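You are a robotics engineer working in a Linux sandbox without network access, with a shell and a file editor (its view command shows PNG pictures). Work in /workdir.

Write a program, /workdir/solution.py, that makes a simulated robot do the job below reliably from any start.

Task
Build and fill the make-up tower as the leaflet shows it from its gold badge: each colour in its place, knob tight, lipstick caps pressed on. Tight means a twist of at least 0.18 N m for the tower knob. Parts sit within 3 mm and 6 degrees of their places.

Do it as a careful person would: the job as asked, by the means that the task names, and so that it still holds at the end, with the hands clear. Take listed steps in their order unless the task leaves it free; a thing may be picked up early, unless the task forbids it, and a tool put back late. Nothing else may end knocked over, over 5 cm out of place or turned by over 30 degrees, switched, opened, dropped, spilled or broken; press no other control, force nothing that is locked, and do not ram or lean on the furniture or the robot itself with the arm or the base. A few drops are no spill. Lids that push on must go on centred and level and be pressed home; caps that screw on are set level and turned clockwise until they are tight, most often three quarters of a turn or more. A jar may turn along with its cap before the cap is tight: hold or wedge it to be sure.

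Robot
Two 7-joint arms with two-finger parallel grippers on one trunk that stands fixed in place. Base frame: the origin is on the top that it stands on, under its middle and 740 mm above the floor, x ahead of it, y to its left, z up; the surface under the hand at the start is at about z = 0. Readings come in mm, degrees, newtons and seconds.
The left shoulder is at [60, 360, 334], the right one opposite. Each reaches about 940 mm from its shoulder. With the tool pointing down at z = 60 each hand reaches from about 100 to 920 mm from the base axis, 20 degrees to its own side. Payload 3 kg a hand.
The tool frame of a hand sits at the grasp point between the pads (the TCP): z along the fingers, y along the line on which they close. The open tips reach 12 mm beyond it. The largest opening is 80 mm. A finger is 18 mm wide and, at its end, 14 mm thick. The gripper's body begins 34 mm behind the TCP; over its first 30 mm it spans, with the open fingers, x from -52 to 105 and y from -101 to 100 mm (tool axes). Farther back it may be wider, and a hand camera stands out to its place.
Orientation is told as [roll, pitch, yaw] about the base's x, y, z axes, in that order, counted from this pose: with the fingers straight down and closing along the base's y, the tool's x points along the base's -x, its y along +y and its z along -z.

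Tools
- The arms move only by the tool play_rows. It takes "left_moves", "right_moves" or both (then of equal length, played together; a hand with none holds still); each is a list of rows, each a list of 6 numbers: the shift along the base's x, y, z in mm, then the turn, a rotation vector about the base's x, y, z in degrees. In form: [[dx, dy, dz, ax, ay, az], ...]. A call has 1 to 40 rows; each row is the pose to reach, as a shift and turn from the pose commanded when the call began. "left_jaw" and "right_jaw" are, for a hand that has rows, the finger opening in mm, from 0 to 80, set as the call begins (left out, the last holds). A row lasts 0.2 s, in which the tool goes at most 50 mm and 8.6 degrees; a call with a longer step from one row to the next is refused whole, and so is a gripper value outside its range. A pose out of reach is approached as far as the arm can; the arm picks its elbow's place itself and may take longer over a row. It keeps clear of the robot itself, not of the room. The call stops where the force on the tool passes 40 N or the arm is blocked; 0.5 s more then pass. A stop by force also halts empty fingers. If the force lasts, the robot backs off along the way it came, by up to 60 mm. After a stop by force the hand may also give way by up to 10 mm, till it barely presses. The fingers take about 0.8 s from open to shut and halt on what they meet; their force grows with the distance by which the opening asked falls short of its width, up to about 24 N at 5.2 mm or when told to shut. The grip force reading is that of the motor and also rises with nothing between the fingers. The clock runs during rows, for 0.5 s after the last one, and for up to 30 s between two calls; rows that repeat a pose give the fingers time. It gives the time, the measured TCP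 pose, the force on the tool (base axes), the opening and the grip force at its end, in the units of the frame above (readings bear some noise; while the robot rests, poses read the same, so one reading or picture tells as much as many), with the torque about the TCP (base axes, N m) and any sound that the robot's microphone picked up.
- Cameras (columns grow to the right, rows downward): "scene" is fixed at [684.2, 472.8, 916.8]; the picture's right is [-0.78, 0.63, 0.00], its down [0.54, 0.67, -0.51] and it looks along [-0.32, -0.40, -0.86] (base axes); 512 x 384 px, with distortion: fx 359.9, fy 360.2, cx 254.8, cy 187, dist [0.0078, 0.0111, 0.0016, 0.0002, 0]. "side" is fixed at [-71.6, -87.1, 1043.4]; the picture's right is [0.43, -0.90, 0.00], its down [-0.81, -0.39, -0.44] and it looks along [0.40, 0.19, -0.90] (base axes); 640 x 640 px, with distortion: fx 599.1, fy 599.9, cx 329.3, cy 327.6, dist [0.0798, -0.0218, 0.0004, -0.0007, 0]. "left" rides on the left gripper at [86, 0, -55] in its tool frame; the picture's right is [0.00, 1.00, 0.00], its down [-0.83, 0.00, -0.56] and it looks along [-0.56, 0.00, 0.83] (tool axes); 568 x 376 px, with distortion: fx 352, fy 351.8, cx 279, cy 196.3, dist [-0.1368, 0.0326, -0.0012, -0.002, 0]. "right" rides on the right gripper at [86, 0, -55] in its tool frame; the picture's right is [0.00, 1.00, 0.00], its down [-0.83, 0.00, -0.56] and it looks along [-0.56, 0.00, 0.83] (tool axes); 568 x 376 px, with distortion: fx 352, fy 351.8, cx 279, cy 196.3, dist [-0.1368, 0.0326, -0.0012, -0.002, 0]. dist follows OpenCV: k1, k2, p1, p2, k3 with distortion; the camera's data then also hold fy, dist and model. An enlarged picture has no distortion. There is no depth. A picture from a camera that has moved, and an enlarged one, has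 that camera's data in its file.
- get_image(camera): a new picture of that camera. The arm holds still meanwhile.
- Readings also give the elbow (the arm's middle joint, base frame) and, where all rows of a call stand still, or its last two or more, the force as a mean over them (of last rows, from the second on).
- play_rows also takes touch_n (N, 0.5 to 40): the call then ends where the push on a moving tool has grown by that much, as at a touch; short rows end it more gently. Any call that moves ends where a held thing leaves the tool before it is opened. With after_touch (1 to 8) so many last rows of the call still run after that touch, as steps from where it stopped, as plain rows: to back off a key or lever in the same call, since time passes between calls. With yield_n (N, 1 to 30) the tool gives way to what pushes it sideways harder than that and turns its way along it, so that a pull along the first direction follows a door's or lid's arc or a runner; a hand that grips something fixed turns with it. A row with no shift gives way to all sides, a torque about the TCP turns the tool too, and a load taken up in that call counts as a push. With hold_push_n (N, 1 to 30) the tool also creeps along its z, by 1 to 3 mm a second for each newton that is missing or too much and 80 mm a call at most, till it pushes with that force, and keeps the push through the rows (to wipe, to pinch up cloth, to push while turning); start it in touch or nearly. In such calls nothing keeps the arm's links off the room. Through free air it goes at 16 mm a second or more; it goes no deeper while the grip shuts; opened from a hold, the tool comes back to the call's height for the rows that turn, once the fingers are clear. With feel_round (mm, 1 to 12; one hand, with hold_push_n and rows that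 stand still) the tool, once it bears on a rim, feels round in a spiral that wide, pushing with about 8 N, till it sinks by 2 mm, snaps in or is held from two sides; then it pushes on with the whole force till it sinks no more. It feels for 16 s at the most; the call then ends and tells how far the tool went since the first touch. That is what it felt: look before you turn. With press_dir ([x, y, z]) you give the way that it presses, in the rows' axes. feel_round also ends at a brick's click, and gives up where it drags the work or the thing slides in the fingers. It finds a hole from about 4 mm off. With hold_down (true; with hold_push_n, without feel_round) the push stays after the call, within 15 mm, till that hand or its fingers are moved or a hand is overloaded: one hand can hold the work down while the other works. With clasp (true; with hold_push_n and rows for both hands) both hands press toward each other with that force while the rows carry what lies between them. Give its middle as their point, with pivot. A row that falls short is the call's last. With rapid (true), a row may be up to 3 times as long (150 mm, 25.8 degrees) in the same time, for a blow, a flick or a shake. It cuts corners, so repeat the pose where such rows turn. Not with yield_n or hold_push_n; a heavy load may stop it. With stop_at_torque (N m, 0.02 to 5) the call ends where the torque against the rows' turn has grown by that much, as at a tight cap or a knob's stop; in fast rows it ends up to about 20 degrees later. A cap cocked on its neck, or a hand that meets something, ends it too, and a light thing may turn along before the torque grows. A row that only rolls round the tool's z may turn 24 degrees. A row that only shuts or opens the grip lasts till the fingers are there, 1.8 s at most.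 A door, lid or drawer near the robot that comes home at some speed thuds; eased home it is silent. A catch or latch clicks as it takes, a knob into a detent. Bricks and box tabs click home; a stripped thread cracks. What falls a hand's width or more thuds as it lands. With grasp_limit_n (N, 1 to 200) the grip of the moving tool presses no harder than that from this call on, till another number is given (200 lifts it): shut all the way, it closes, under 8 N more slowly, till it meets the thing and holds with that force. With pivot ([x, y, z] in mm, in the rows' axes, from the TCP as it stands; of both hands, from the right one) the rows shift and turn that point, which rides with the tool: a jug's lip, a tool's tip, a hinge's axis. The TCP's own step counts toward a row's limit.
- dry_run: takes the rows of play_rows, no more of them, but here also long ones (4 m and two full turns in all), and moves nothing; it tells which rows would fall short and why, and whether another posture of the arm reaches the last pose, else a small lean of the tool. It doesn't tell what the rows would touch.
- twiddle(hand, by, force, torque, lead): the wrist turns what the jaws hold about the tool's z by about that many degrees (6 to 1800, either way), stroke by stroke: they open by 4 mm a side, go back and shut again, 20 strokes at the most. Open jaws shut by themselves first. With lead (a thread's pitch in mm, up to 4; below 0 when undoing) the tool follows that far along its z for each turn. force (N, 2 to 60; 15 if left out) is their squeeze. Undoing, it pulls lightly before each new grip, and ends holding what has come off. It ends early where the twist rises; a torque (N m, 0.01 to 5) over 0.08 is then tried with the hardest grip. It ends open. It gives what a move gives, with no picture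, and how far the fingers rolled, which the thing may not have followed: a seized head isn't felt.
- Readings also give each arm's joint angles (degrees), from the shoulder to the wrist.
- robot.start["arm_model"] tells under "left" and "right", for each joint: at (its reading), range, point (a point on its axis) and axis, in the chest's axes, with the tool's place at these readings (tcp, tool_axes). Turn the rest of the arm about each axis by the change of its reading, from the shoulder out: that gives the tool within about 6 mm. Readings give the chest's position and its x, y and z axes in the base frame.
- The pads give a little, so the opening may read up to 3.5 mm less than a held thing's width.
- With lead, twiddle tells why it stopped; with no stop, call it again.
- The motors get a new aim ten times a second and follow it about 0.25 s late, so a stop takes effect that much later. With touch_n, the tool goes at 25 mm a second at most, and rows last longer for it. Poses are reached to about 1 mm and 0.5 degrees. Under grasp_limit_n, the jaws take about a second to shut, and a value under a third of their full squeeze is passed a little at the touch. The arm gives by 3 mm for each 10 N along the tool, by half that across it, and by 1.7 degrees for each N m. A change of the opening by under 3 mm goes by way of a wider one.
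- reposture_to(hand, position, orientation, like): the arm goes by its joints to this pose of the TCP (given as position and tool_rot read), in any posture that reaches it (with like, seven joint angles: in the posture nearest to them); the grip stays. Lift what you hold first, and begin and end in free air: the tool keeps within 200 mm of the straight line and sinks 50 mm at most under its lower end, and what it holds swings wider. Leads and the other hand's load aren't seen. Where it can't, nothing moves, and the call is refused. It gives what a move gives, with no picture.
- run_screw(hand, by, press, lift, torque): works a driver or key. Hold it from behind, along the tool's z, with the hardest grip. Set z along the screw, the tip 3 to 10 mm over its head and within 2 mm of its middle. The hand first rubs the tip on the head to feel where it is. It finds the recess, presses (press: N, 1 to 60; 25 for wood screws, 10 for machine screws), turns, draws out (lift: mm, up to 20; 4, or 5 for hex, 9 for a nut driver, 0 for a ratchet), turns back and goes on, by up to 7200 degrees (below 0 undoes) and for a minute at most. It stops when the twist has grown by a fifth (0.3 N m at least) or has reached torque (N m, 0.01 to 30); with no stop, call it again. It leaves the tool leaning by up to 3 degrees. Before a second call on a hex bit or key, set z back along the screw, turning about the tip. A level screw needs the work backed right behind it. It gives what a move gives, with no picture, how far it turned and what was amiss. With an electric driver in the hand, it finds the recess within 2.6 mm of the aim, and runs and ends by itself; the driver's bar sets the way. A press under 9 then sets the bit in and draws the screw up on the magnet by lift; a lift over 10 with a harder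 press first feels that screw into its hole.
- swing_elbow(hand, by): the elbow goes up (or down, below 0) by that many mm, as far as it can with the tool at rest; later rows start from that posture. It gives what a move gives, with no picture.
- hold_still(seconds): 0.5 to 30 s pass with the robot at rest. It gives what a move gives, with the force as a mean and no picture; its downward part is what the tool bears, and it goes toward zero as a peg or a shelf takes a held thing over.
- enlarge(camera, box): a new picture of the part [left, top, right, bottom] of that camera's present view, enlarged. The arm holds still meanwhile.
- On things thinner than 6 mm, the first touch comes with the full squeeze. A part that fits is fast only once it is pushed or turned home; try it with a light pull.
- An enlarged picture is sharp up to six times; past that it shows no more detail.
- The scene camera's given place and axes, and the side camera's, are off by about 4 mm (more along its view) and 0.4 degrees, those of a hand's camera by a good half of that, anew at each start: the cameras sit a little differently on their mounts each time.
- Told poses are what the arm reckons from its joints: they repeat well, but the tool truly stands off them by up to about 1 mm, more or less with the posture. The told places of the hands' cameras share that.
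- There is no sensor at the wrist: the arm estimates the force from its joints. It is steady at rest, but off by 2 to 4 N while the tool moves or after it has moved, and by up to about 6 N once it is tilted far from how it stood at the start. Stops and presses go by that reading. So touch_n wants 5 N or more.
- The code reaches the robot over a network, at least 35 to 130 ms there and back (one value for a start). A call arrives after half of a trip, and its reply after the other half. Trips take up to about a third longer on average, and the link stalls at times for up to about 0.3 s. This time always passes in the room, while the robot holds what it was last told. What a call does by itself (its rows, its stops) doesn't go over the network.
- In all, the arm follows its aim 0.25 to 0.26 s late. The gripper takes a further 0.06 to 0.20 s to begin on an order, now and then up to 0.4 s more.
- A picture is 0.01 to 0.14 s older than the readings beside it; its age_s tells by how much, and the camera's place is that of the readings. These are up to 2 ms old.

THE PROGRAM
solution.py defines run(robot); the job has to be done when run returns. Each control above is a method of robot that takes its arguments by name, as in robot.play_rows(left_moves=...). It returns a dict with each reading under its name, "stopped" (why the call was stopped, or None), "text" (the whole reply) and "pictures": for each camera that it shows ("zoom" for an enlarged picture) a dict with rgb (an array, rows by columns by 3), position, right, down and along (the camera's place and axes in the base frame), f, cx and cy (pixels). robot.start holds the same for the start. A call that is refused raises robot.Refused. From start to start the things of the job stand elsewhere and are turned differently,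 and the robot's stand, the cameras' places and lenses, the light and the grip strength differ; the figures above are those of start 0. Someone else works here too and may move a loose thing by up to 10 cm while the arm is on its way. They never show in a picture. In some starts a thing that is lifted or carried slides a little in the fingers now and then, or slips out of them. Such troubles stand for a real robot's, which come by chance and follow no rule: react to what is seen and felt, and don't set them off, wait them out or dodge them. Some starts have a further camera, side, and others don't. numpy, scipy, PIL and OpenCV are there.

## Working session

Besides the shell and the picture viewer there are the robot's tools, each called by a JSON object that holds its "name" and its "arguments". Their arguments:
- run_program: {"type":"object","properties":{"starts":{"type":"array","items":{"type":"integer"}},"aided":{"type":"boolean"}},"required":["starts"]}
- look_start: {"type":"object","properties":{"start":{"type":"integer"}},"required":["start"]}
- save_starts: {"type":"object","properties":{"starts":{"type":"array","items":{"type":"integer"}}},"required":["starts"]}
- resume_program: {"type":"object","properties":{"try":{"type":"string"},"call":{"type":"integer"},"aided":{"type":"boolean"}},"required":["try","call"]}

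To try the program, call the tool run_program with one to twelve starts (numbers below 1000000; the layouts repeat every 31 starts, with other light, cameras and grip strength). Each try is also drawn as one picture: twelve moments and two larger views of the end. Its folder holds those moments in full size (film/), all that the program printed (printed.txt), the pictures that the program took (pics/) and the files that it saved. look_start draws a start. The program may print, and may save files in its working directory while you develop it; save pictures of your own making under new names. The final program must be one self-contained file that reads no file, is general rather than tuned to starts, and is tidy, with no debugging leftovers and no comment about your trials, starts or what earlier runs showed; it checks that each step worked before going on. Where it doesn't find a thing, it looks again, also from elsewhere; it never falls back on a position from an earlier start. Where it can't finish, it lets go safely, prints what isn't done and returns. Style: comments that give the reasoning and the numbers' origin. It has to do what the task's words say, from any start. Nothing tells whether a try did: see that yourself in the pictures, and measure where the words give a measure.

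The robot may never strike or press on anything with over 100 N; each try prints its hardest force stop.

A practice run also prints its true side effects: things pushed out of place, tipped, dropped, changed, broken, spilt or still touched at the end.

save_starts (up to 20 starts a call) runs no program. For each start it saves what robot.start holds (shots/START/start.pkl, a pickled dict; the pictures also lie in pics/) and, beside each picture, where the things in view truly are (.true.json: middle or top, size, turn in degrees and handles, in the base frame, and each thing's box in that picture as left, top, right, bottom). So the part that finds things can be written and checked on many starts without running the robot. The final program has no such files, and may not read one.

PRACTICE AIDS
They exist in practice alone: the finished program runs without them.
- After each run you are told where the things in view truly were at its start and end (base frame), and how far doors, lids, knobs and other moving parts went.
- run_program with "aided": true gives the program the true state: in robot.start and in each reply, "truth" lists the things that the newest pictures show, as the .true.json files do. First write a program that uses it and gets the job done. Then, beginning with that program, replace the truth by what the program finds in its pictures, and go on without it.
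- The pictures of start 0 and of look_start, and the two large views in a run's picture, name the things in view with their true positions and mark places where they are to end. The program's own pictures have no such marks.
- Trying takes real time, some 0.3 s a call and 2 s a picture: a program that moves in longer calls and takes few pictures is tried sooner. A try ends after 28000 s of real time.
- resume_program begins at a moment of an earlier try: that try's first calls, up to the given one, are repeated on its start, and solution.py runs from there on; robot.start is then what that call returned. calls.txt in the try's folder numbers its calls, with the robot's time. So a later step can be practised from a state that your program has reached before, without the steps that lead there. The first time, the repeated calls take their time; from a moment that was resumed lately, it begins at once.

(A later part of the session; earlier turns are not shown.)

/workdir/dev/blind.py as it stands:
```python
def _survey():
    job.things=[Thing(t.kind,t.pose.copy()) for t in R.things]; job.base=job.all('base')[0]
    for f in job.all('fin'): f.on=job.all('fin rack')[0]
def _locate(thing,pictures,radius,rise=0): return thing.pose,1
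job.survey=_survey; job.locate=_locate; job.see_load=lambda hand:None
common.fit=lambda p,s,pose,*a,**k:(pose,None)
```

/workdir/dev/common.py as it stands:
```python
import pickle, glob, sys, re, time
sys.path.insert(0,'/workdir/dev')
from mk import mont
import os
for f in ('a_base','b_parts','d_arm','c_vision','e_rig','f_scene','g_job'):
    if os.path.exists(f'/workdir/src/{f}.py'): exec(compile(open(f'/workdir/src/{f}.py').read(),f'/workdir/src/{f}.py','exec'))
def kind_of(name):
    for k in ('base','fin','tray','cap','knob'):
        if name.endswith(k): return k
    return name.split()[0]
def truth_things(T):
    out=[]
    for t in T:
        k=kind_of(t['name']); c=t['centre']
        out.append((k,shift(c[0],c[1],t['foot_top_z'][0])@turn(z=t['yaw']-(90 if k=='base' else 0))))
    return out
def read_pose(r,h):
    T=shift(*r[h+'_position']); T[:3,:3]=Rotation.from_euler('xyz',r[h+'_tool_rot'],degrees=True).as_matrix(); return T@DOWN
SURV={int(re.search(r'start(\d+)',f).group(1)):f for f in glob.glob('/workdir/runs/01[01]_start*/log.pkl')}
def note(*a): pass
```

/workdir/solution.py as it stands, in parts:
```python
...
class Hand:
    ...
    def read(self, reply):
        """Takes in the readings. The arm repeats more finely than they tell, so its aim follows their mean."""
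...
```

```bash
cd /workdir; cat dev/build.py dev/harness.py dev/mock.py
```

```text
import sys
names=['a_base','b_parts','d_arm','c_vision','e_rig','f_scene','g_job']
if len(sys.argv)>1 and sys.argv[1]=='final':
    open('/workdir/solution.py','w').write(''.join(open(f'/workdir/src/{n}.py').read() for n in names))
else:
    extra=sys.argv[1] if len(sys.argv)>1 else ''
    s=''.join(open(f'/workdir/src/{n}.py').read() for n in names)+'\n'+open('/workdir/dev/harness.py').read()+'\n'+(open(extra).read() if extra else '')
    import re,base64
    m=re.search(r"^RESUME='(.*)'",s,re.M)
    if m: s=s.replace(m.group(0),'RESUME=%r'%base64.b64encode(open(m.group(1),'rb').read()))
    open('/workdir/solution.py','w').write(s)
# ======== development harness
import pickle as _pk, time as _tm, sys as _sys, os as _os
def _fmt(v):
    if isinstance(v,np.ndarray) and v.shape==(4,4): return '<%.1f %.1f %.1f|%.1f%s>'%(*v[:3,3],heading(v),' s%.1f'%slant(v) if slant(v)>.05 else '')
    if isinstance(v,(np.ndarray,list,tuple)): return '['+' '.join(_fmt(x) for x in v)+']'
    if isinstance(v,(float,np.floating)): return ('%.2f' if abs(v)<3 else '%.1f')%v
    return str(v)
class Proxy:
    def __init__(s,robot,n=0): s.r=robot; s.start=robot.start; s.Refused=robot.Refused; s.n=n; s.last=None; s.npic=0; s.spent=0; s.t0=_tm.time(); s.simt=0
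    def __getattr__(s,name):
        def f(**k):
            t=_tm.time(); r=getattr(s.r,name)(**k); s.spent+=_tm.time()-t; s.n+=1; s.last=r; s.simt=r.get('time',s.simt)
            with open('calls.pkl','ab') as o: _pk.dump((s.n,name,k,r),o)
            return r
        return f
_P=None
def note(*a):
    with open('notes.txt','a') as o: o.write('%d '%_P.n+' '.join(_fmt(x) for x in a)+'\n')
def snapshot(job,tag):
    d=dict(n=_P.n,start={k:v for k,v in _P.start.items() if k not in('pictures','text','truth')},done=len(STEPS)-len(_STEPS),slots=job.slots,
           things=[dict(kind=t.kind,pose=t.pose,on=job.things.index(t.on) if t.on else None) for t in job.things],
           hands=[{k:((job.things.index(v) if v else None) if k=='load' else v) for k,v in vars(h).items() if k not in('robot','arm','resting')} for h in job.hands])
    _pk.dump(d,open(f'state_{_P.n:04d}_{tag}.pkl','wb'))
def restore(path):
    import base64; d=_pk.loads(base64.b64decode(path)); _P.start=d['start']; _P.n=d['n']
    job=Job(_P); job.things=[Thing(t['kind'],t['pose']) for t in d['things']]
    for x,t in zip(job.things,d['things']): x.on=None if t['on'] is None else job.things[t['on']]
    job.slots=d.get('slots',[]); job.base=job.all('base')[0]; del _STEPS[:d['done']]
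    for h,v in zip(job.hands,d['hands']):
        vars(h).update(v); h.load=job.things[h.load] if h.load is not None else None
    return job
RESUME=None
_STEPS=list(STEPS)
def main(job):
    try: job.build(_STEPS)
    except Trouble as t: print('Stopped:',t,len(_STEPS)); note('STOPPED',t)
    job.withdraw()
_pers=Job.persist; _again=Scene.find_again
def _persist(self,step,*a):
    snapshot(self,step.__name__+'_'+a[0].kind); return _pers(self,step,*a)
def _find_again(self,lost):
    snapshot(self,'lost%d'%self.things.index(lost)); return _again(self,lost)
Job.persist=_persist; Scene.find_again=_find_again
def run(robot):
    global _P
    _P=Proxy(robot)
    job=restore(RESUME) if RESUME else Job(_P)
    try: main(job)
    except Exception:
        import traceback; note(traceback.format_exc()); print(traceback.format_exc().splitlines()[-1][:100])
    note('END real',round(_tm.time()-_P.t0),'in calls',round(_P.spent),'sim',_P.simt,'cpu',round(_tm.process_time()))
"""Kinematic stand-in for the robot: python3 dev/mock.py '[0,1]' [blind] [events]"""
import sys,os,json,glob,pickle,time
sys.path.insert(0,'/workdir/dev')
from common import *
PAINTS['paper']=(2,2,2)
class Mock:
    Refused=RuntimeError
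    def __init__(s,n,events=None):
        s.start=pickle.load(open(f'/workdir/shots/{n}/start.pkl','rb')); st=s.start; s.rng=rng=np.random.default_rng(n)
        T=[]
        for f in sorted(glob.glob(f'/workdir/shots/{n}/pics/*.true.json')):
            T+=[(k,p) for k,p in truth_things(json.load(open(f))['things']) if k in SHAPES and all(apart(p,q)>5 for _,q in T)]
        s.things=[Thing(k,p) for k,p in T]; fins=[p for k,p in T if k=='fin']
        r=fins[0].copy(); r[:3,3]=np.mean([p[:3,3] for p in fins],0)*[1,1,0]; s.things.append(Thing('fin rack',r))
        s.things.append(Thing('leaflet',shift(640,0,0)))
        L=pickle.load(open('/workdir/dev/layouts.pkl','rb'))
        if n in L: s.things=[Thing(k,p) for k,p in L[n]]
        s.arm={h:Arm(st['arm_model'][h],shift(*st['chest position'])) for h in HANDS}
        s.fixed=POST+[x for h in HANDS for x in s.arm[h].foot]
        for k in [k for k,v in SOUGHT.items() for _ in range(v.count-sum(t.kind==k for t in s.things))]:
            while True:
                p=shift(rng.uniform(120,520),rng.uniform(-450,100) if k not in POTS else rng.uniform(100,450),0)@turn(z=rng.uniform(0,180)*(k=='wooden rack'))
                pts=carried(p,[[x,0,10] for x in ((-90,-45,0,45,90) if k=='wooden rack' else (0,))])
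                if clearance(pts,np.zeros(len(pts)),s.solids(),90)>50: s.things.append(Thing(k,p)); break
        s.pose={h:read_pose(st,h) for h in HANDS}; s.q={h:np.array(st[h+'_joint angles']) for h in HANDS}
        s.w={h:80. for h in HANDS}; s.load={h:None for h in HANDS}; s.n=0; s.t=0; s.rays=None; s.events=events or {}; s.lifts=0; s.warn=[]
        s.base=next(t for t in s.things if t.kind=='base')
    def solids(s,*skip): return s.fixed+[x for t in s.things if t not in skip for x in t.solids()]
    def reply(s,stopped=None):
        r=dict(stopped=stopped,text='',time=s.t,heard=None)
        for h in HANDS:
            r[h+'_position']=s.pose[h][:3,3].tolist(); r[h+'_tool_rot']=Rotation.from_matrix((s.pose[h]@DOWN)[:3,:3]).as_euler('xyz',degrees=True).tolist()
            r[h+'_joint angles']=s.q[h].tolist(); r[h+'_width']=s.w[h]; r[h+'_force']=[0,0,0]; r[h+'_ft_torque']=[0,0,0]; r[h+'_finger_force']=20
        return r
    def follow(s,h,rows):
        q=s.q[h]; out=[]
        for row in rows:
            P=nudged(s.pose[h],np.array(row)); qq,ok=s.arm[h].solve(P[None],q[None],14,False); q=qq[0]
            e=difference(s.arm[h].tool(qq)[0],P); out.append((P,q,np.abs(e).max()<2 and s.arm[h].slack(q)>-1))
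        return out
    def dry_run(s,**k):
        s.n+=1; h=next(iter(k))[:-6]; F=s.follow(h,k[h+'_moves']); bad=[o for o in F if not o[2]]
        if bad: s.warn.append(f'{s.n} dry {h} {np.round(bad[0][0][:3,3])} {np.round(bad[0][1])}')
        return dict(text='would fall short' if bad else 'ok',stopped=None)
    def support(s,t):
        if t.kind=='base': return 0
        if apart(t.pose,s.base.pose)>80 or slant(t.pose)>20: return 4*(t.kind=='fin' and any(apart(t.pose,r.pose)<60 for r in s.things if r.kind=='fin rack'))
        return dict(fin=14,tray=70,knob=80,cap=110).get(t.kind,14 if t.kind in POTS else 76)
    def lowest(s,t): return min(edges(x,np.array([0,0,1e3]),4)[:,0,2].min() for x in t.solids())
    def play_rows(s,**k):
        s.n+=1; stopped=None
        for h in HANDS:
            if h+'_moves' not in k: continue
            rows=np.array(k[h+'_moves']); assert len(rows)<=40
            P=[s.pose[h]]+[nudged(s.pose[h],r) for r in rows]; d=np.array([difference(a,b) for a,b in zip(P,P[1:])])
            assert np.linalg.norm(d[:,:3],axis=1).max()<=50,d
            assert all(np.linalg.norm(x[3:])<=8.6 or (np.linalg.norm(x[3:])<=24 and np.linalg.norm(np.cross(x[3:],p[:3,2]))<.5) for x,p in zip(d,P)),d
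            if h+'_jaw' in k: s.jaw(h,k[h+'_jaw'])
            for P,q,ok in s.follow(h,rows):
                if not ok: s.warn.append(f'{s.n} {h} short {np.round(P[:3,3])} {np.round(q)}'); break
                up=P[2,3]-s.pose[h][2,3]; s.pose[h],s.q[h]=P,q; s.t+=.2
                t=s.load[h] and s.load[h][0]
                if t:
                    if t.kind=='base':
                        for x in s.things:
                            if x is not t and apart(x.pose,t.pose)<80: x.pose=P@s.load[h][1]@inverse(t.pose)@x.pose
                    t.pose=P@s.load[h][1]; low=s.lowest(t)-s.support(t)
                    if low<0 and up<0 and ('touch_n' in k or 'hold_push_n' in k):
                        s.pose[h]=shift(z=-low)@P; t.pose=s.pose[h]@s.load[h][1]; stopped='touch' if 'touch_n' in k else None
                    if t.pose[2,3]>60 and s.lifts in s.events and up>0: stopped=s.event(h,s.events.pop(s.lifts))
                b=hand_balls(s.w[h]); near=[x for x in s.things if x is t or distance(P[:3,3],x.solids()[0]._replace(bore=0))<8 or x.kind=='tray' and apart(x.pose,P)<50 and P[2,3]-x.pose[2,3]<45]
                g=clearance(carried(P,b[:,:3]),b[:,3],[TABLE]+s.solids(*near))
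                if g<-.3: s.warn.append(f'{s.n} {h} hit {g:.1f} {np.round(P[:3,3])}')
                if stopped: break
            if 'stop_at_torque' in k and not stopped and s.rng.random()<.5: stopped='torque'
        s.t+=.5; return s.reply(stopped)
    def event(s,h,e):
        t=s.load[h][0]
        if e=='slide': s.load[h]=(t,shift(0,0,3)@turn(y=8)@s.load[h][1]); return None
        s.load[h]=None; s.w[h]=0
        while True:
            p=shift(*(t.pose[:2,3]+s.rng.normal(0,50,2)))@turn(z=s.rng.uniform(0,360))
            if clearance(carried(p,[[0,0,10]]),np.zeros(1),s.solids(t),90)>(60 if t.kind in('tray','fin') else 45): break
        t.pose=p@RESTS[t.kind][e]; return 'the held thing left the tool'
    def jaw(s,h,w):
        P=s.pose[h]
        if s.load[h] and w>s.w[h]:
            t=s.load[h][0]; t.pose=shift(z=s.support(t)-s.lowest(t))@t.pose; s.load[h]=None
        if s.load[h]: return
        if w<s.w[h]:
            ys=np.arange(-s.w[h]/2,s.w[h]/2,.1); pts=carried(P,np.c_[0*ys,ys,0*ys+PAD])
            for t in s.things:
                inside=ys[np.min([distance(pts,x) for x in t.solids()],0)<0]
                if len(inside) and (t.kind in HANDLING or t.kind=='base') and np.ptp(inside)>w:
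                    t.pose=P@shift(y=-(inside[0]+inside[-1])/2)@inverse(P)@t.pose; s.load[h]=(t,inverse(P)@t.pose); s.w[h]=np.ptp(inside)-.6; s.lifts+=1; return
        s.w[h]=w
    def twiddle(s,hand,**k): s.n+=1; s.jaw(hand,s.w[hand]+8); return s.reply()
    def hold_still(s,**k):
        s.n+=1; r=s.reply()
        for h in HANDS: r[h+'_ft_torque']=[0,0,.4*bool(s.load[h])]
        return r
    def get_image(s,camera):
        s.n+=1; d=dict(s.start['pictures'][camera]); M=shift(86,0,-55); M[:3,:3]=np.column_stack([[0,1,0],[-.8273,0,-.5618],[-.5618,0,.8273]]); P=s.pose[camera]; C=P@M
        d.update(position=C[:3,3],right=C[:3,0],down=C[:3,1],along=C[:3,2])
        if BLIND: d['rgb']=np.full((8,8,3),100,np.uint8); return dict(pictures={camera:d})
        if s.rays is None:
            g=np.stack(np.meshgrid(np.arange(568.),np.arange(376.)),-1).reshape(-1,1,2)
            u=cv2.undistortPoints(g,np.array([[d['f'],0,d['cx']],[0,d['fy'],d['cy']],[0,0,1]]),d['dist'])[:,0]; s.rays=unit(np.c_[u,np.ones(len(u))])
        w=s.w[camera]/2; S=s.solids()+placed(P,[box((-9,9),(k*w,k*(w+14)),(-34,12)) for k in(-1,1)])
        S+=placed(s.base.pose,[b for a in range(-9,10,3) for b in placed(turn(z=a),[box((86,87.4),(-2.5,2.5),(3,22),'gold')])])
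        S=[x._replace(paint='paper') if x.half.max()==215 else x for x in S if np.linalg.norm(x.pose[:3,3]-C[:3,3])<900]
        which,nor,_=cast(C[:3,3],s.rays@C[:3,:3].T,S)
        col=np.nan_to_num(np.array([PAINTS[x.paint] for x in S]+[(1,1,1)]),nan=.3); col[[x.paint=='black' for x in S]+[False]]=.25
        im=col[which]*(.55+.45*nor[:,2:].clip(0)+.08*nor[:,:1])*110
        d['rgb']=np.clip(cv2.GaussianBlur(im.reshape(376,568,3),(0,0),.6)+s.rng.normal(0,1.5,(376,568,3)),0,255).astype(np.uint8)
        return dict(pictures={camera:d})
def _fmt(v):
    if isinstance(v,np.ndarray) and v.shape==(4,4): return '<%.1f %.1f %.1f|%.1f%s>'%(*v[:3,3],heading(v),' s%.1f'%slant(v) if slant(v)>.05 else '')
    if isinstance(v,(np.ndarray,list,tuple)): return '['+' '.join(_fmt(x) for x in v)+']'
    if isinstance(v,(float,np.floating)): return ('%.2f' if abs(v)<3 else '%.1f')%v
    return str(v)
if __name__=='__main__':
    BLIND='blind' in sys.argv; events=eval(sys.argv[-1]) if '{' in sys.argv[-1] else {}
    import common
    for n in eval(sys.argv[1]):
        R=Mock(n,dict(events)); t0=time.time(); log=open(f'/tmp/mock{n}.txt','w',buffering=1)
        common.note=lambda *a: log.write('%d '%R.n+' '.join(_fmt(x) for x in a)+'\n')
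        job=Job(R); Hand.calibrate=lambda s,p:None
        if BLIND:
            exec(open('/workdir/dev/blind.py').read())
        try: job.build(list(STEPS)); job.withdraw(); res='ok'
        except Exception:
            import traceback; res=traceback.format_exc()[-700:]
        print(n,res,'calls',R.n,'sim',round(R.t),'cpu',round(time.time()-t0),R.warn[:3],flush=True)
```

```bash
cd /workdir; python3 dev/build.py; python3 -c "import ast;ast.parse(open('solution.py').read())"; cat dev/blind.py
```

```text
def _survey():
    job.things=[Thing(t.kind,t.pose.copy()) for t in R.things]; job.base=job.all('base')[0]
    for f in job.all('fin'): f.on=job.all('fin rack')[0]
def _locate(thing,pictures,radius,rise=0): return thing.pose,1
job.survey=_survey; job.locate=_locate; job.see_load=lambda hand:None
common.fit=lambda p,s,pose,*a,**k:(pose,None)
```

{"name": "run_program", "arguments": {"starts": [0,1,4,5,8,12], "aided": true}}

```text
start 0: the program ran to its end; ended at 89 s after 38 calls; force stops 0; side effects: none; picture: runs/021_start0/film.png
truly, at the start (base frame, mm): make-up tower base middle [199.0, 34.0, 45.0], turned -85.0 degrees; divider fin middle [176.0, 226.0, 32.0], turned -104.0 degrees; blue night cream pot middle [364.0, 459.0, 17.0], turned 95.0 degrees; red lipstick middle [466.0, -229.0, 32.0], turned -36.0 degrees; divider fin middle [209.0, 218.0, 32.0], turned -104.0 degrees; green clay mask pot middle [541.0, 427.0, 17.0], turned -8.0 degrees; pink lipstick middle [349.0, -129.0, 32.0], turned -126.0 degrees; divider fin middle [242.0, 209.0, 32.0], turned -104.0 degrees; yellow lip butter pot middle [443.0, 450.0, 17.0], turned -46.0 degrees; purple lipstick middle [326.0, -337.0, 32.0], turned -73.0 degrees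; divider fin middle [275.0, 201.0, 32.0], turned -104.0 degrees; orange lipstick middle [400.0, -53.0, 32.0], turned -159.0 degrees; lipstick tray middle [412.0, 261.0, 11.0], turned -121.0 degrees; gold lipstick cap middle [186.0, -204.0, 19.0], turned 45.0 degrees; gold lipstick cap middle [485.0, 22.0, 19.0], turned 88.0 degrees; gold lipstick cap middle [468.0, -63.0, 19.0], turned -144.0 degrees
truly, at the end (base frame, mm): make-up tower base middle [199.0, 34.0, 45.0], turned -85.0 degrees; divider fin middle [176.0, 226.0, 32.0], turned -104.0 degrees; blue night cream pot middle [364.0, 459.0, 17.0], turned 95.0 degrees; red lipstick middle [466.0, -229.0, 32.0], turned -36.0 degrees; divider fin middle [209.0, 218.0, 32.0], turned -104.0 degrees; green clay mask pot middle [541.0, 427.0, 17.0], turned -8.0 degrees; pink lipstick middle [349.0, -129.0, 32.0], turned -126.0 degrees; divider fin middle [242.0, 209.0, 32.0], turned -104.0 degrees; yellow lip butter pot middle [443.0, 450.0, 17.0], turned -46.0 degrees; purple lipstick middle [326.0, -337.0, 32.0], turned -73.0 degrees; divider fin middle [275.0, 201.0, 32.0], turned -104.0 degrees; black eye gel pot middle [184.0, 422.0, 17.0], turned -75.0 degrees; orange lipstick middle [400.0, -53.0, 32.0], turned -159.0 degrees; lipstick tray middle [412.0, 261.0, 11.0], turned -121.0 degrees; gold lipstick cap middle [186.0, -204.0, 19.0], turned 45.0 degrees; gold lipstick cap middle [485.0, 22.0, 19.0], turned 88.0 degrees
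Stopped: the badge wasn't found 18

start 1: the program ran to its end; ended at 1901 s after 1289 calls; force stops 5, the hardest at 40 N; side effects: none; picture: runs/021_start1/film.png
truly, at the start (base frame, mm): make-up tower base middle [350.0, 0.0, 45.0], turned -90.0 degrees; divider fin middle [158.0, 170.0, 32.0], turned -100.0 degrees; blue night cream pot middle [224.0, -56.0, 17.0], turned -101.0 degrees; red lipstick middle [453.0, -189.0, 32.0], turned -50.0 degrees; divider fin middle [191.0, 164.0, 32.0], turned -100.0 degrees; green clay mask pot middle [374.0, 445.0, 17.0], turned 105.0 degrees; pink lipstick middle [404.0, -330.0, 32.0], turned -176.0 degrees; divider fin middle [225.0, 158.0, 32.0], turned -100.0 degrees; yellow lip butter pot middle [308.0, 312.0, 17.0], turned -83.0 degrees; purple lipstick middle [215.0, -130.0, 32.0], turned 76.0 degrees; divider fin middle [258.0, 152.0, 32.0], turned -100.0 degrees; black eye gel pot middle [477.0, 349.0, 17.0], turned -138.0 degrees; orange lipstick middle [475.0, -279.0, 32.0], turned -17.0 degrees; lipstick tray middle [478.0, 206.0, 11.0], turned -91.0 degrees; gold lipstick cap middle [534.0, 40.0, 19.0], turned -117.0 degrees; gold lipstick cap middle [198.0, -360.0, 19.0], turned 40.0 degrees
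truly, at the end (base frame, mm): make-up tower base middle [367.0, 133.0, 45.0], turned 9.0 degrees; divider fin middle [321.0, 125.0, 42.0], turned -171.0 degrees; blue night cream pot middle [337.0, 90.0, 31.0], turned -56.0 degrees; red lipstick middle [453.0, -189.0, 32.0], turned -50.0 degrees; divider fin middle [360.0, 179.0, 42.0], turned -81.0 degrees; green clay mask pot middle [397.0, 176.0, 31.0], turned 161.0 degrees; pink lipstick middle [404.0, -330.0, 32.0], turned -176.0 degrees; divider fin middle [414.0, 140.0, 42.0], turned 9.0 degrees; yellow lip butter pot middle [324.0, 163.0, 31.0], turned 113.0 degrees; purple lipstick middle [215.0, -130.0, 32.0], turned 76.0 degrees; divider fin middle [375.0, 87.0, 42.0], turned -81.0 degrees; black eye gel pot middle [411.0, 102.0, 31.0], turned -162.0 degrees; orange lipstick middle [475.0, -279.0, 32.0], turned -17.0 degrees; lipstick tray middle [367.0, 133.0, 81.0], turned 7.0 degrees; gold lipstick cap middle [534.0, 40.0, 19.0], turned -117.0 degrees; gold lipstick cap middle [198.0, -360.0, 19.0], turned 40.0 degrees
Stopped: the knob isn't where it was 9

start 4: the program ran to its end; ended at 1233 s after 748 calls; force stops 1, the hardest at 40 N; side effects: none; picture: runs/021_start4/film.png
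truly, at the start (base frame, mm): make-up tower base middle [471.0, 35.0, 45.0], turned 175.0 degrees; divider fin middle [246.0, 216.0, 32.0], turned -109.0 degrees; blue night cream pot middle [294.0, -11.0, 17.0], turned -39.0 degrees; red lipstick middle [481.0, -325.0, 32.0], turned 56.0 degrees; divider fin middle [278.0, 205.0, 32.0], turned -109.0 degrees; green clay mask pot middle [233.0, 388.0, 17.0], turned -140.0 degrees; pink lipstick middle [320.0, -134.0, 32.0], turned -167.0 degrees; divider fin middle [311.0, 194.0, 32.0], turned -109.0 degrees; yellow lip butter pot middle [229.0, 111.0, 17.0], turned -126.0 degrees; purple lipstick middle [300.0, -434.0, 32.0], turned 41.0 degrees; divider fin middle [343.0, 183.0, 32.0], turned -109.0 degrees; black eye gel pot middle [382.0, 428.0, 17.0], turned 3.0 degrees; orange lipstick middle [261.0, 49.0, 32.0], turned 74.0 degrees; lipstick tray middle [509.0, 229.0, 11.0], turned -78.0 degrees; gold lipstick cap middle [162.0, -236.0, 19.0], turned 24.0 degrees; gold lipstick cap middle [512.0, -212.0, 19.0], turned -160.0 degrees
truly, at the end (base frame, mm): make-up tower base middle [476.0, 45.0, 45.0], turned 152.0 degrees; divider fin middle [518.0, 23.0, 42.0], turned -28.0 degrees; blue night cream pot middle [527.0, 61.0, 31.0], turned -18.0 degrees; red lipstick middle [481.0, -325.0, 32.0], turned 56.0 degrees; divider fin middle [453.0, 4.0, 42.0], turned -118.0 degrees; green clay mask pot middle [425.0, 29.0, 31.0], turned 104.0 degrees; pink lipstick middle [320.0, -134.0, 32.0], turned -167.0 degrees; divider fin middle [434.0, 68.0, 42.0], turned 152.0 degrees; yellow lip butter pot middle [492.0, -5.0, 31.0], turned -168.0 degrees; purple lipstick middle [300.0, -434.0, 32.0], turned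 41.0 degrees; divider fin middle [498.0, 87.0, 42.0], turned -119.0 degrees; black eye gel pot middle [459.0, 96.0, 31.0], turned 85.0 degrees; orange lipstick middle [261.0, 49.0, 32.0], turned 74.0 degrees; lipstick tray middle [476.0, 46.0, 81.0], turned -121.0 degrees; gold lipstick cap middle [162.0, -236.0, 19.0], turned 24.0 degrees; gold lipstick cap middle [512.0, -212.0, 19.0], turned -160.0 degrees
Stopped: the left hand has no way there 9

start 5: the program ran to its end; ended at 1588 s after 877 calls; force stops 5, the hardest at 40 N; side effects: none; picture: runs/021_start5/film.png
truly, at the start (base frame, mm): make-up tower base middle [340.0, -21.0, 45.0], turned -94.0 degrees; divider fin middle [197.0, 165.0, 32.0], turned -88.0 degrees; blue night cream pot middle [199.0, 69.0, 17.0], turned 41.0 degrees; red lipstick middle [444.0, -212.0, 32.0], turned -116.0 degrees; divider fin middle [231.0, 166.0, 32.0], turned -88.0 degrees; green clay mask pot middle [423.0, 416.0, 17.0], turned 8.0 degrees; pink lipstick middle [117.0, -13.0, 32.0], turned 87.0 degrees; divider fin middle [265.0, 168.0, 32.0], turned -88.0 degrees; yellow lip butter pot middle [530.0, -5.0, 17.0], turned -119.0 degrees; purple lipstick middle [505.0, -69.0, 32.0], turned -13.0 degrees; divider fin middle [299.0, 169.0, 32.0], turned -88.0 degrees; black eye gel pot middle [298.0, 264.0, 17.0], turned -43.0 degrees; orange lipstick middle [384.0, -181.0, 32.0], turned 84.0 degrees; lipstick tray middle [428.0, 187.0, 11.0], turned -144.0 degrees; gold lipstick cap middle [428.0, -268.0, 19.0], turned 86.0 degrees; gold lipstick cap middle [464.0, -151.0, 19.0], turned 169.0 degrees
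truly, at the end (base frame, mm): make-up tower base middle [309.0, -15.0, 45.0], turned 132.0 degrees; divider fin middle [341.0, -50.0, 42.0], turned 132.0 degrees; blue night cream pot middle [362.0, -17.0, 31.0], turned 62.0 degrees; red lipstick middle [444.0, -212.0, 32.0], turned -116.0 degrees; divider fin middle [274.0, -46.0, 42.0], turned 42.0 degrees; green clay mask pot middle [257.0, -12.0, 31.0], turned -162.0 degrees; pink lipstick middle [117.0, -13.0, 32.0], turned 87.0 degrees; divider fin middle [277.0, 21.0, 42.0], turned 132.0 degrees; yellow lip butter pot middle [306.0, -67.0, 31.0], turned 153.0 degrees; purple lipstick middle [505.0, -69.0, 32.0], turned -13.0 degrees; divider fin middle [344.0, 17.0, 42.0], turned 42.0 degrees; black eye gel pot middle [311.0, 38.0, 31.0], turned 70.0 degrees; orange lipstick middle [384.0, -181.0, 32.0], turned 84.0 degrees; lipstick tray middle [309.0, -14.0, 81.0], turned 40.0 degrees; gold lipstick cap middle [428.0, -268.0, 19.0], turned 86.0 degrees; gold lipstick cap middle [464.0, -151.0, 19.0], turned 169.0 degrees
Stopped: the knob isn't where it was 9

start 8: the program ran to its end; ended at 1101 s after 835 calls; force stops 6, the hardest at 40 N; side effects: none; picture: runs/021_start8/film.png
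truly, at the start (base frame, mm): make-up tower base middle [375.0, 15.0, 45.0], turned -172.0 degrees; divider fin middle [256.0, 170.0, 32.0], turned -73.0 degrees; blue night cream pot middle [264.0, 478.0, 17.0], turned -44.0 degrees; red lipstick middle [527.0, -22.0, 32.0], turned 45.0 degrees; divider fin middle [288.0, 179.0, 32.0], turned -73.0 degrees; green clay mask pot middle [159.0, 78.0, 17.0], turned -27.0 degrees; pink lipstick middle [536.0, -85.0, 32.0], turned -14.0 degrees; divider fin middle [321.0, 189.0, 32.0], turned -73.0 degrees; yellow lip butter pot middle [96.0, 154.0, 17.0], turned -168.0 degrees; purple lipstick middle [431.0, -262.0, 32.0], turned 148.0 degrees; divider fin middle [353.0, 199.0, 32.0], turned -73.0 degrees; black eye gel pot middle [213.0, 407.0, 17.0], turned -155.0 degrees; orange lipstick middle [549.0, -207.0, 32.0], turned -154.0 degrees; lipstick tray middle [483.0, 221.0, 11.0], turned -152.0 degrees; gold lipstick cap middle [507.0, 71.0, 19.0], turned 166.0 degrees; gold lipstick cap middle [135.0, -69.0, 19.0], turned 166.0 degrees
truly, at the end (base frame, mm): make-up tower base middle [328.0, 97.0, 45.0], turned -33.0 degrees; divider fin middle [369.0, 71.0, 42.0], turned -33.0 degrees; blue night cream pot middle [276.0, 85.0, 31.0], turned 121.0 degrees; red lipstick middle [527.0, -22.0, 32.0], turned 45.0 degrees; divider fin middle [287.0, 123.0, 42.0], turned -33.0 degrees; green clay mask pot middle [379.0, 109.0, 31.0], turned 32.0 degrees; pink lipstick middle [536.0, -85.0, 32.0], turned -14.0 degrees; divider fin middle [354.0, 137.0, 42.0], turned 57.0 degrees; yellow lip butter pot middle [316.0, 149.0, 31.0], turned -29.0 degrees; purple lipstick middle [431.0, -262.0, 32.0], turned 148.0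 degrees; divider fin middle [302.0, 58.0, 42.0], turned 58.0 degrees; black eye gel pot middle [340.0, 46.0, 31.0], turned 158.0 degrees; orange lipstick middle [549.0, -207.0, 32.0], turned -154.0 degrees; lipstick tray middle [328.0, 97.0, 81.0], turned -39.0 degrees; gold lipstick cap middle [507.0, 71.0, 19.0], turned 166.0 degrees; gold lipstick cap middle [135.0, -69.0, 19.0], turned 166.0 degrees
Stopped: the right hand has no way there 9

start 12: the program ran to its end; ended at 836 s after 457 calls; force stops 0; side effects: none; picture: runs/021_start12/film.png
truly, at the start (base frame, mm): make-up tower base middle [321.0, -223.0, 45.0], turned 95.0 degrees; divider fin middle [269.0, -21.0, 32.0], turned -126.0 degrees; blue night cream pot middle [176.0, -39.0, 17.0], turned -40.0 degrees; red lipstick middle [337.0, -360.0, 32.0], turned -78.0 degrees; divider fin middle [296.0, -41.0, 32.0], turned -126.0 degrees; green clay mask pot middle [437.0, 172.0, 17.0], turned 154.0 degrees; pink lipstick middle [321.0, -455.0, 32.0], turned 175.0 degrees; divider fin middle [324.0, -61.0, 32.0], turned -126.0 degrees; yellow lip butter pot middle [299.0, 189.0, 17.0], turned 109.0 degrees; purple lipstick middle [115.0, -507.0, 32.0], turned -43.0 degrees; divider fin middle [352.0, -81.0, 32.0], turned -126.0 degrees; black eye gel pot middle [107.0, -41.0, 17.0], turned -124.0 degrees; orange lipstick middle [441.0, -369.0, 32.0], turned -57.0 degrees; lipstick tray middle [522.0, 37.0, 11.0], turned 58.0 degrees; gold lipstick cap middle [450.0, -580.0, 19.0], turned -84.0 degrees; gold lipstick cap middle [485.0, -401.0, 19.0], turned 90.0 degrees
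truly, at the end (base frame, mm): make-up tower base middle [364.0, -191.0, 45.0], turned 29.0 degrees; divider fin middle [323.0, -214.0, 42.0], turned -151.0 degrees; blue night cream pot middle [351.0, -242.0, 31.0], turned -163.0 degrees; red lipstick middle [337.0, -360.0, 32.0], turned -78.0 degrees; divider fin middle [340.0, -150.0, 42.0], turned 120.0 degrees; green clay mask pot middle [377.0, -140.0, 31.0], turned 154.0 degrees; pink lipstick middle [321.0, -455.0, 32.0], turned 175.0 degrees; divider fin middle [405.0, -168.0, 42.0], turned -151.0 degrees; yellow lip butter pot middle [312.0, -178.0, 31.0], turned -86.0 degrees; purple lipstick middle [450.0, 40.0, 32.0], turned 1.0 degrees; divider fin middle [388.0, -233.0, 42.0], turned -61.0 degrees; black eye gel pot middle [415.0, -205.0, 31.0], turned -156.0 degrees; orange lipstick middle [441.0, -369.0, 32.0], turned -57.0 degrees; lipstick tray middle [364.0, -191.0, 81.0], turned 29.0 degrees; gold lipstick cap middle [450.0, -580.0, 19.0], turned -84.0 degrees; gold lipstick cap middle [485.0, -401.0, 19.0], turned 90.0 degrees
Stopped: the right hand has no way there 8
```

```bash
cd /workdir; cat runs/021_start0/notes.txt | cut -c1-220; echo; grep -n "" runs/021_start1/notes.txt | sed -n '/DONE 9/,$p' | cut -c1-200 | head -120
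```

```text
22 base <584.0 -44.0 0.0|-3.0> [[0.64 <198.7 32.4 0.0|3.1>] [0.08 <10.2 -678.2 0.0|-0.0>] [0.01 <-6.3 208.5 0.0|-0.1>]]
22 tray [[0.06 <-9.0 -655.6 0.0|58.2>] [0.05 <342.7 -207.7 0.0|50.0>]]
22 fin rack [[0.72 <225.1 212.0 0.0|75.5>] [0.02 <270.6 -211.4 0.0|0.0>]]
22 wooden rack [[0.97 <259.3 -191.6 0.0|90.0>] [0.22 <-5.9 715.1 0.0|176.6>]]
22 yellow [[0.87 <442.5 447.6 0.0|-0.3>] [0.16 <410.9 136.0 0.0|0.1>]]
22 green [[0.82 <541.3 424.5 0.0|0.1>]]
22 blue [[0.94 <364.1 457.3 0.0|1.3>]]
22 red [[0.66 <465.8 -231.0 0.0|0.5>] [0.66 <465.9 -231.1 0.0|0.5>]]
22 orange [[0.58 <399.7 -53.6 0.0|0.2>] [0.27 <-78.6 -542.6 0.0|-0.0>]]
22 pink [[0.65 <348.1 -130.5 0.0|0.3>] [0.05 <325.4 -338.3 0.0|0.4>]]
22 purple [[0.34 <325.6 -338.1 0.0|0.5>] [0.34 <325.7 -338.1 0.0|0.5>]]
22 knob [[0.78 <404.4 128.7 0.0|0.5>] [0.43 <428.1 15.0 0.0|0.3>]]
22 cap [[0.92 <425.1 16.7 0.0|0.9>] [0.91 <467.6 -64.2 0.0|1.2>] [0.87 <484.4 20.1 0.0|0.9>] [0.84 <184.5 -205.6 0.0|0.6>] [0.08 <-78.1 219.8 0.0|-0.0>]]
22 black [[0.86 <183.5 420.6 0.0|0.1>] [0.53 <432.6 282.6 0.0|0.4>]]
30 badge <199.2 34.4 0.0|4.9> [0.00 0.00 0.00 0.00] 0.50
33 badge <199.8 34.7 0.0|4.6> [0.00 0.00 0.00 0.00] 0.71
36 badge <199.6 34.9 0.0|4.6> [0.00 0.00 0.00 0.00] 0.71
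36 STOPPED the badge wasn't found
38 END real 152 in calls 77 sim 89.2 cpu 35

119:245 DONE 9
120:245 plan knob left <489.1 -114.9 0.0|0.3> 0.00 0.83 1.16 40 [0.00 0.00 1.00]
121:249 locate knob [0.37 0.89 -0.26 0.00 0.00 0.01] 0.82
122:251 locate knob [0.15 -0.03 -0.56 0.00 0.00 0.02] 0.82
123:253 grasp None 25.2 [-0.07 0.00 -0.40 0.10 0.10 0.06] [0.70 -1.40 2.80]
124:257 locate tray [0.39 -0.01 -0.24 0.00 0.00 -0.40] 0.51
125:259 locate tray [0.14 -0.01 -0.27 0.00 0.00 -0.02] 0.52
126:260 down True [-0.10 -0.06 1.62 0.07 -0.11 -0.16] [-0.20 -1.50 1.30] None
127:263 locate tray [-0.04 -0.20 -0.02 0.00 0.00 0.10] 0.50
128:263 sits knob [-0.64 -0.39 2.23 0.00 0.00 0.00] 0.55
129:263 stroke left 60 -210
130:266 locate tray [0.16 -0.00 0.06 0.00 0.00 -0.05] 0.56
131:268 locate tray [-0.05 0.10 0.06 0.00 0.00 -0.01] 0.57
132:271 pressing [-2.00 1.30 9.2]
133:273 turned 255.1 None [-6.3 3.0 17.6] [0.06 -0.10 0.09] None
134:278 pressing [-3.3 3.0 11.8]
135:280 turned 255.0 None [-2.90 4.5 19.1] [0.14 -0.07 0.14] None
136:285 pressing [-1.60 -0.20 9.4]
137:287 turned 254.9 None [-3.3 1.60 18.2] [0.12 -0.09 0.11] None
138:292 pressing [-2.10 1.50 9.4]
139:294 turned 255.0 None [-3.0 1.90 21.1] [0.14 -0.09 0.06] None
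140:299 pressing [0.40 0.00 10.2]
141:301 turned 255.0 None [-0.80 -0.50 20.5] [0.34 -0.07 0.15] None
142:306 pressing [-1.50 1.10 8.7]
143:308 turned 255.0 None [-4.4 1.50 29.3] [0.14 -0.03 0.20] None
144:313 pressing [-1.10 0.60 9.5]
145:315 turned 255.0 None [-2.90 6.8 25.0] [0.19 0.07 0.15] None
146:320 pressing [-2.10 0.90 10.4]
147:322 turned 254.9 None [-2.70 0.30 21.0] [0.20 0.05 0.01] None
148:327 pressing [-0.70 1.40 9.4]
149:329 turned 162.5 stopped in row 3 (left hand): the torque grew by the amount  [-1.70 0.20 2.90] [0.10 -0.12 -0.04] None
150:334 torques [0.20 0.14 0.21 0.10]
151:339 torques [0.12 0.07 0.05 -0.01]
152:339 twist 0.11 None
153:343 pressing [-2.00 1.50 10.0]
154:345 turned 255.4 None [-0.90 -0.80 -6.2] [0.15 -0.10 -0.01] None
155:350 pressing [-1.90 2.00 10.6]
156:352 turned 255.0 None [1.70 1.30 0.70] [0.12 -0.23 0.25] None
157:358 TROUBLE Lost("the knob isn't where it was")
158:368 again base [-36.7 29.9 0.00 0.00 0.00 -3.9] 0.38
159:374 badge <313.6 29.6 0.0|175.3> [0.00 0.00 0.00 0.00] 0.46
160:377 badge <313.5 29.5 0.0|175.4> [0.00 0.00 0.00 0.00] 0.45
161:381 badge <313.7 29.3 0.0|175.3> [0.00 0.60 0.00 0.00] 0.51
162:381 still there knob 0.40
163:381 stroke left 60 -210
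164:385 locate tray [0.15 0.33 -0.15 0.00 0.00 -0.10] 0.54
165:387 locate tray [-0.00 0.02 -0.17 0.00 0.00 0.03] 0.57
166:390 pressing [-1.90 2.00 13.1]
167:392 turned 151.1 stopped in row 2 (left hand): the torque grew by the amount  [0.30 -0.20 3.2] [0.19 -0.02 -0.04] None
168:397 torques [0.02 0.03 -0.01 -0.04]
169:402 torques [0.03 0.01 0.04 0.04]
170:402 twist -0.03 None
171:406 pressing [-3.1 -0.40 12.3]
172:407 turned 41.2 stopped in row 6 (left hand): the torque grew by the amount  [1.20 -0.90 2.00] [0.09 0.10 0.18] None
173:412 torques [0.13 0.08 0.05 0.07]
174:417 torques [0.04 0.07 0.07 0.07]
175:417 twist 0.02 None
176:420 pressing [-2.30 1.50 12.8]
177:421 turned 108.4 stopped in row 11 (left hand): the torque grew by the amount [0.10 -1.40 0.70] [0.20 -0.02 -0.15] None
178:426 torques [0.21 0.19 0.20 0.22]
179:431 torques [0.01 0.03 0.02 0.03]
180:431 twist 0.18 None
181:434 pressing [1.80 0.30 11.6]
182:435 turned 69.6 stopped in row 8 (left hand): the torque grew by the amount  [-2.20 -0.20 2.70] [0.08 -0.01 0.09] None
183:440 torques [0.02 0.02 -0.01 0.05]
184:445 torques [0.01 0.02 0.04 0.00]
185:445 twist 0.00 None
186:448 pressing [0.30 0.80 14.5]
187:450 turned 255.8 None [0.40 -3.8 -4.6] [0.27 0.04 0.08] None
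188:455 pressing [-5.3 2.40 12.4]
189:456 turned 146.9 stopped in row 14 (left hand): the held thing left the tool; [1.10 -1.70 1.70] [0.24 0.04 0.09] None
190:461 torques [0.15 0.15 0.15 0.13]
191:466 torques [0.12 0.12 0.12 0.10]
192:466 twist 0.03 None
193:471 TROUBLE Lost("the knob isn't where it was")
194:481 again base [44.2 -5.4 0.00 0.00 0.00 18.3] 0.43
195:487 badge <358.4 24.2 0.0|-76.2> [0.00 0.00 0.00 0.00] 0.49
196:490 badge <358.3 24.1 0.0|-76.3> [0.00 0.00 0.00 0.00] 0.49
197:494 badge <358.4 24.1 0.0|-76.3> [0.00 0.00 0.00 0.00] 0.50
198:497 badge <358.5 24.2 0.0|-76.4> [0.00 0.99 0.00 0.00] 0.52
199:497 still there knob 0.43
200:497 stroke left 60 -210
201:501 locate tray [0.12 -0.05 -0.23 0.00 0.00 -0.24] 0.56
202:503 locate tray [0.01 0.03 -0.20 0.00 0.00 -0.00] 0.55
203:506 pressing [-1.00 0.10 10.6]
204:508 turned 213.8 stopped in row 7 (left hand): the torque grew by the amount  [-0.70 -0.60 1.50] [0.27 -0.05 0.02] None
205:513 torques [0.20 0.21 0.30 0.27]
206:518 torques [0.11 0.18 0.16 0.18]
207:518 twist 0.09 None
208:522 pressing [-4.5 3.7 10.2]
209:523 turned 56.5 stopped in row 7 (left hand): the torque grew by the amount  [0.80 -1.60 1.50] [0.17 0.10 -0.14] None
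210:528 torques [0.27 0.34 0.20 0.24]
211:533 torques [0.06 0.04 0.05 0.09]
212:533 twist 0.20 None
213:536 pressing [-1.30 1.20 9.8]
214:538 turned 255.0 None [0.80 -1.80 1.50] [-0.06 0.06 0.05] None
215:543 pressing [0.00 4.3 11.1]
216:545 turned 228.6 stopped in row 9 (left hand): the torque grew by the amount  [0.30 -0.10 2.10] [-0.03 0.02 -0.06] None
217:550 torques [0.03 0.04 0.05 0.03]
218:555 torques [0.01 -0.01 0.02 0.05]
219:555 twist 0.02 None
220:559 pressing [-5.2 5.8 15.3]
221:560 turned 39.5 stopped in row 6 (left hand): the force on the tool passed i [0.20 -2.40 2.30] [0.25 0.01 0.33] None
222:565 torques [0.11 0.08 0.10 0.08]
223:570 torques [0.07 0.05 0.03 0.01]
224:570 twist 0.05 None
225:573 pressing [-2.20 1.40 9.1]
226:575 turned 254.9 None [1.90 1.30 2.70] [0.23 -0.05 0.47] None
227:580 pressing [1.30 0.70 11.7]
228:581 turned 121.7 stopped in row 13 (left hand): the held thing left the tool; [0.30 -2.10 2.50] [0.21 -0.02 0.10] None
229:586 torques [0.15 0.17 0.14 0.12]
230:591 torques [0.09 0.07 0.09 0.08]
231:591 twist 0.06 None
232:595 TROUBLE Lost("the knob isn't where it was")
233:605 again base [-38.2 -2.37 0.00 0.00 0.00 6.7] 0.44
234:611 badge <320.6 22.1 0.0|20.4> [0.00 0.78 0.00 0.00] 0.48
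235:611 still there knob 0.42
236:611 stroke left 60 -210
237:614 locate tray [0.37 -0.45 -0.16 0.00 0.00 -0.71] 0.54
238:616 locate tray [0.03 -0.04 0.04 0.00 0.00 -0.03] 0.55
```

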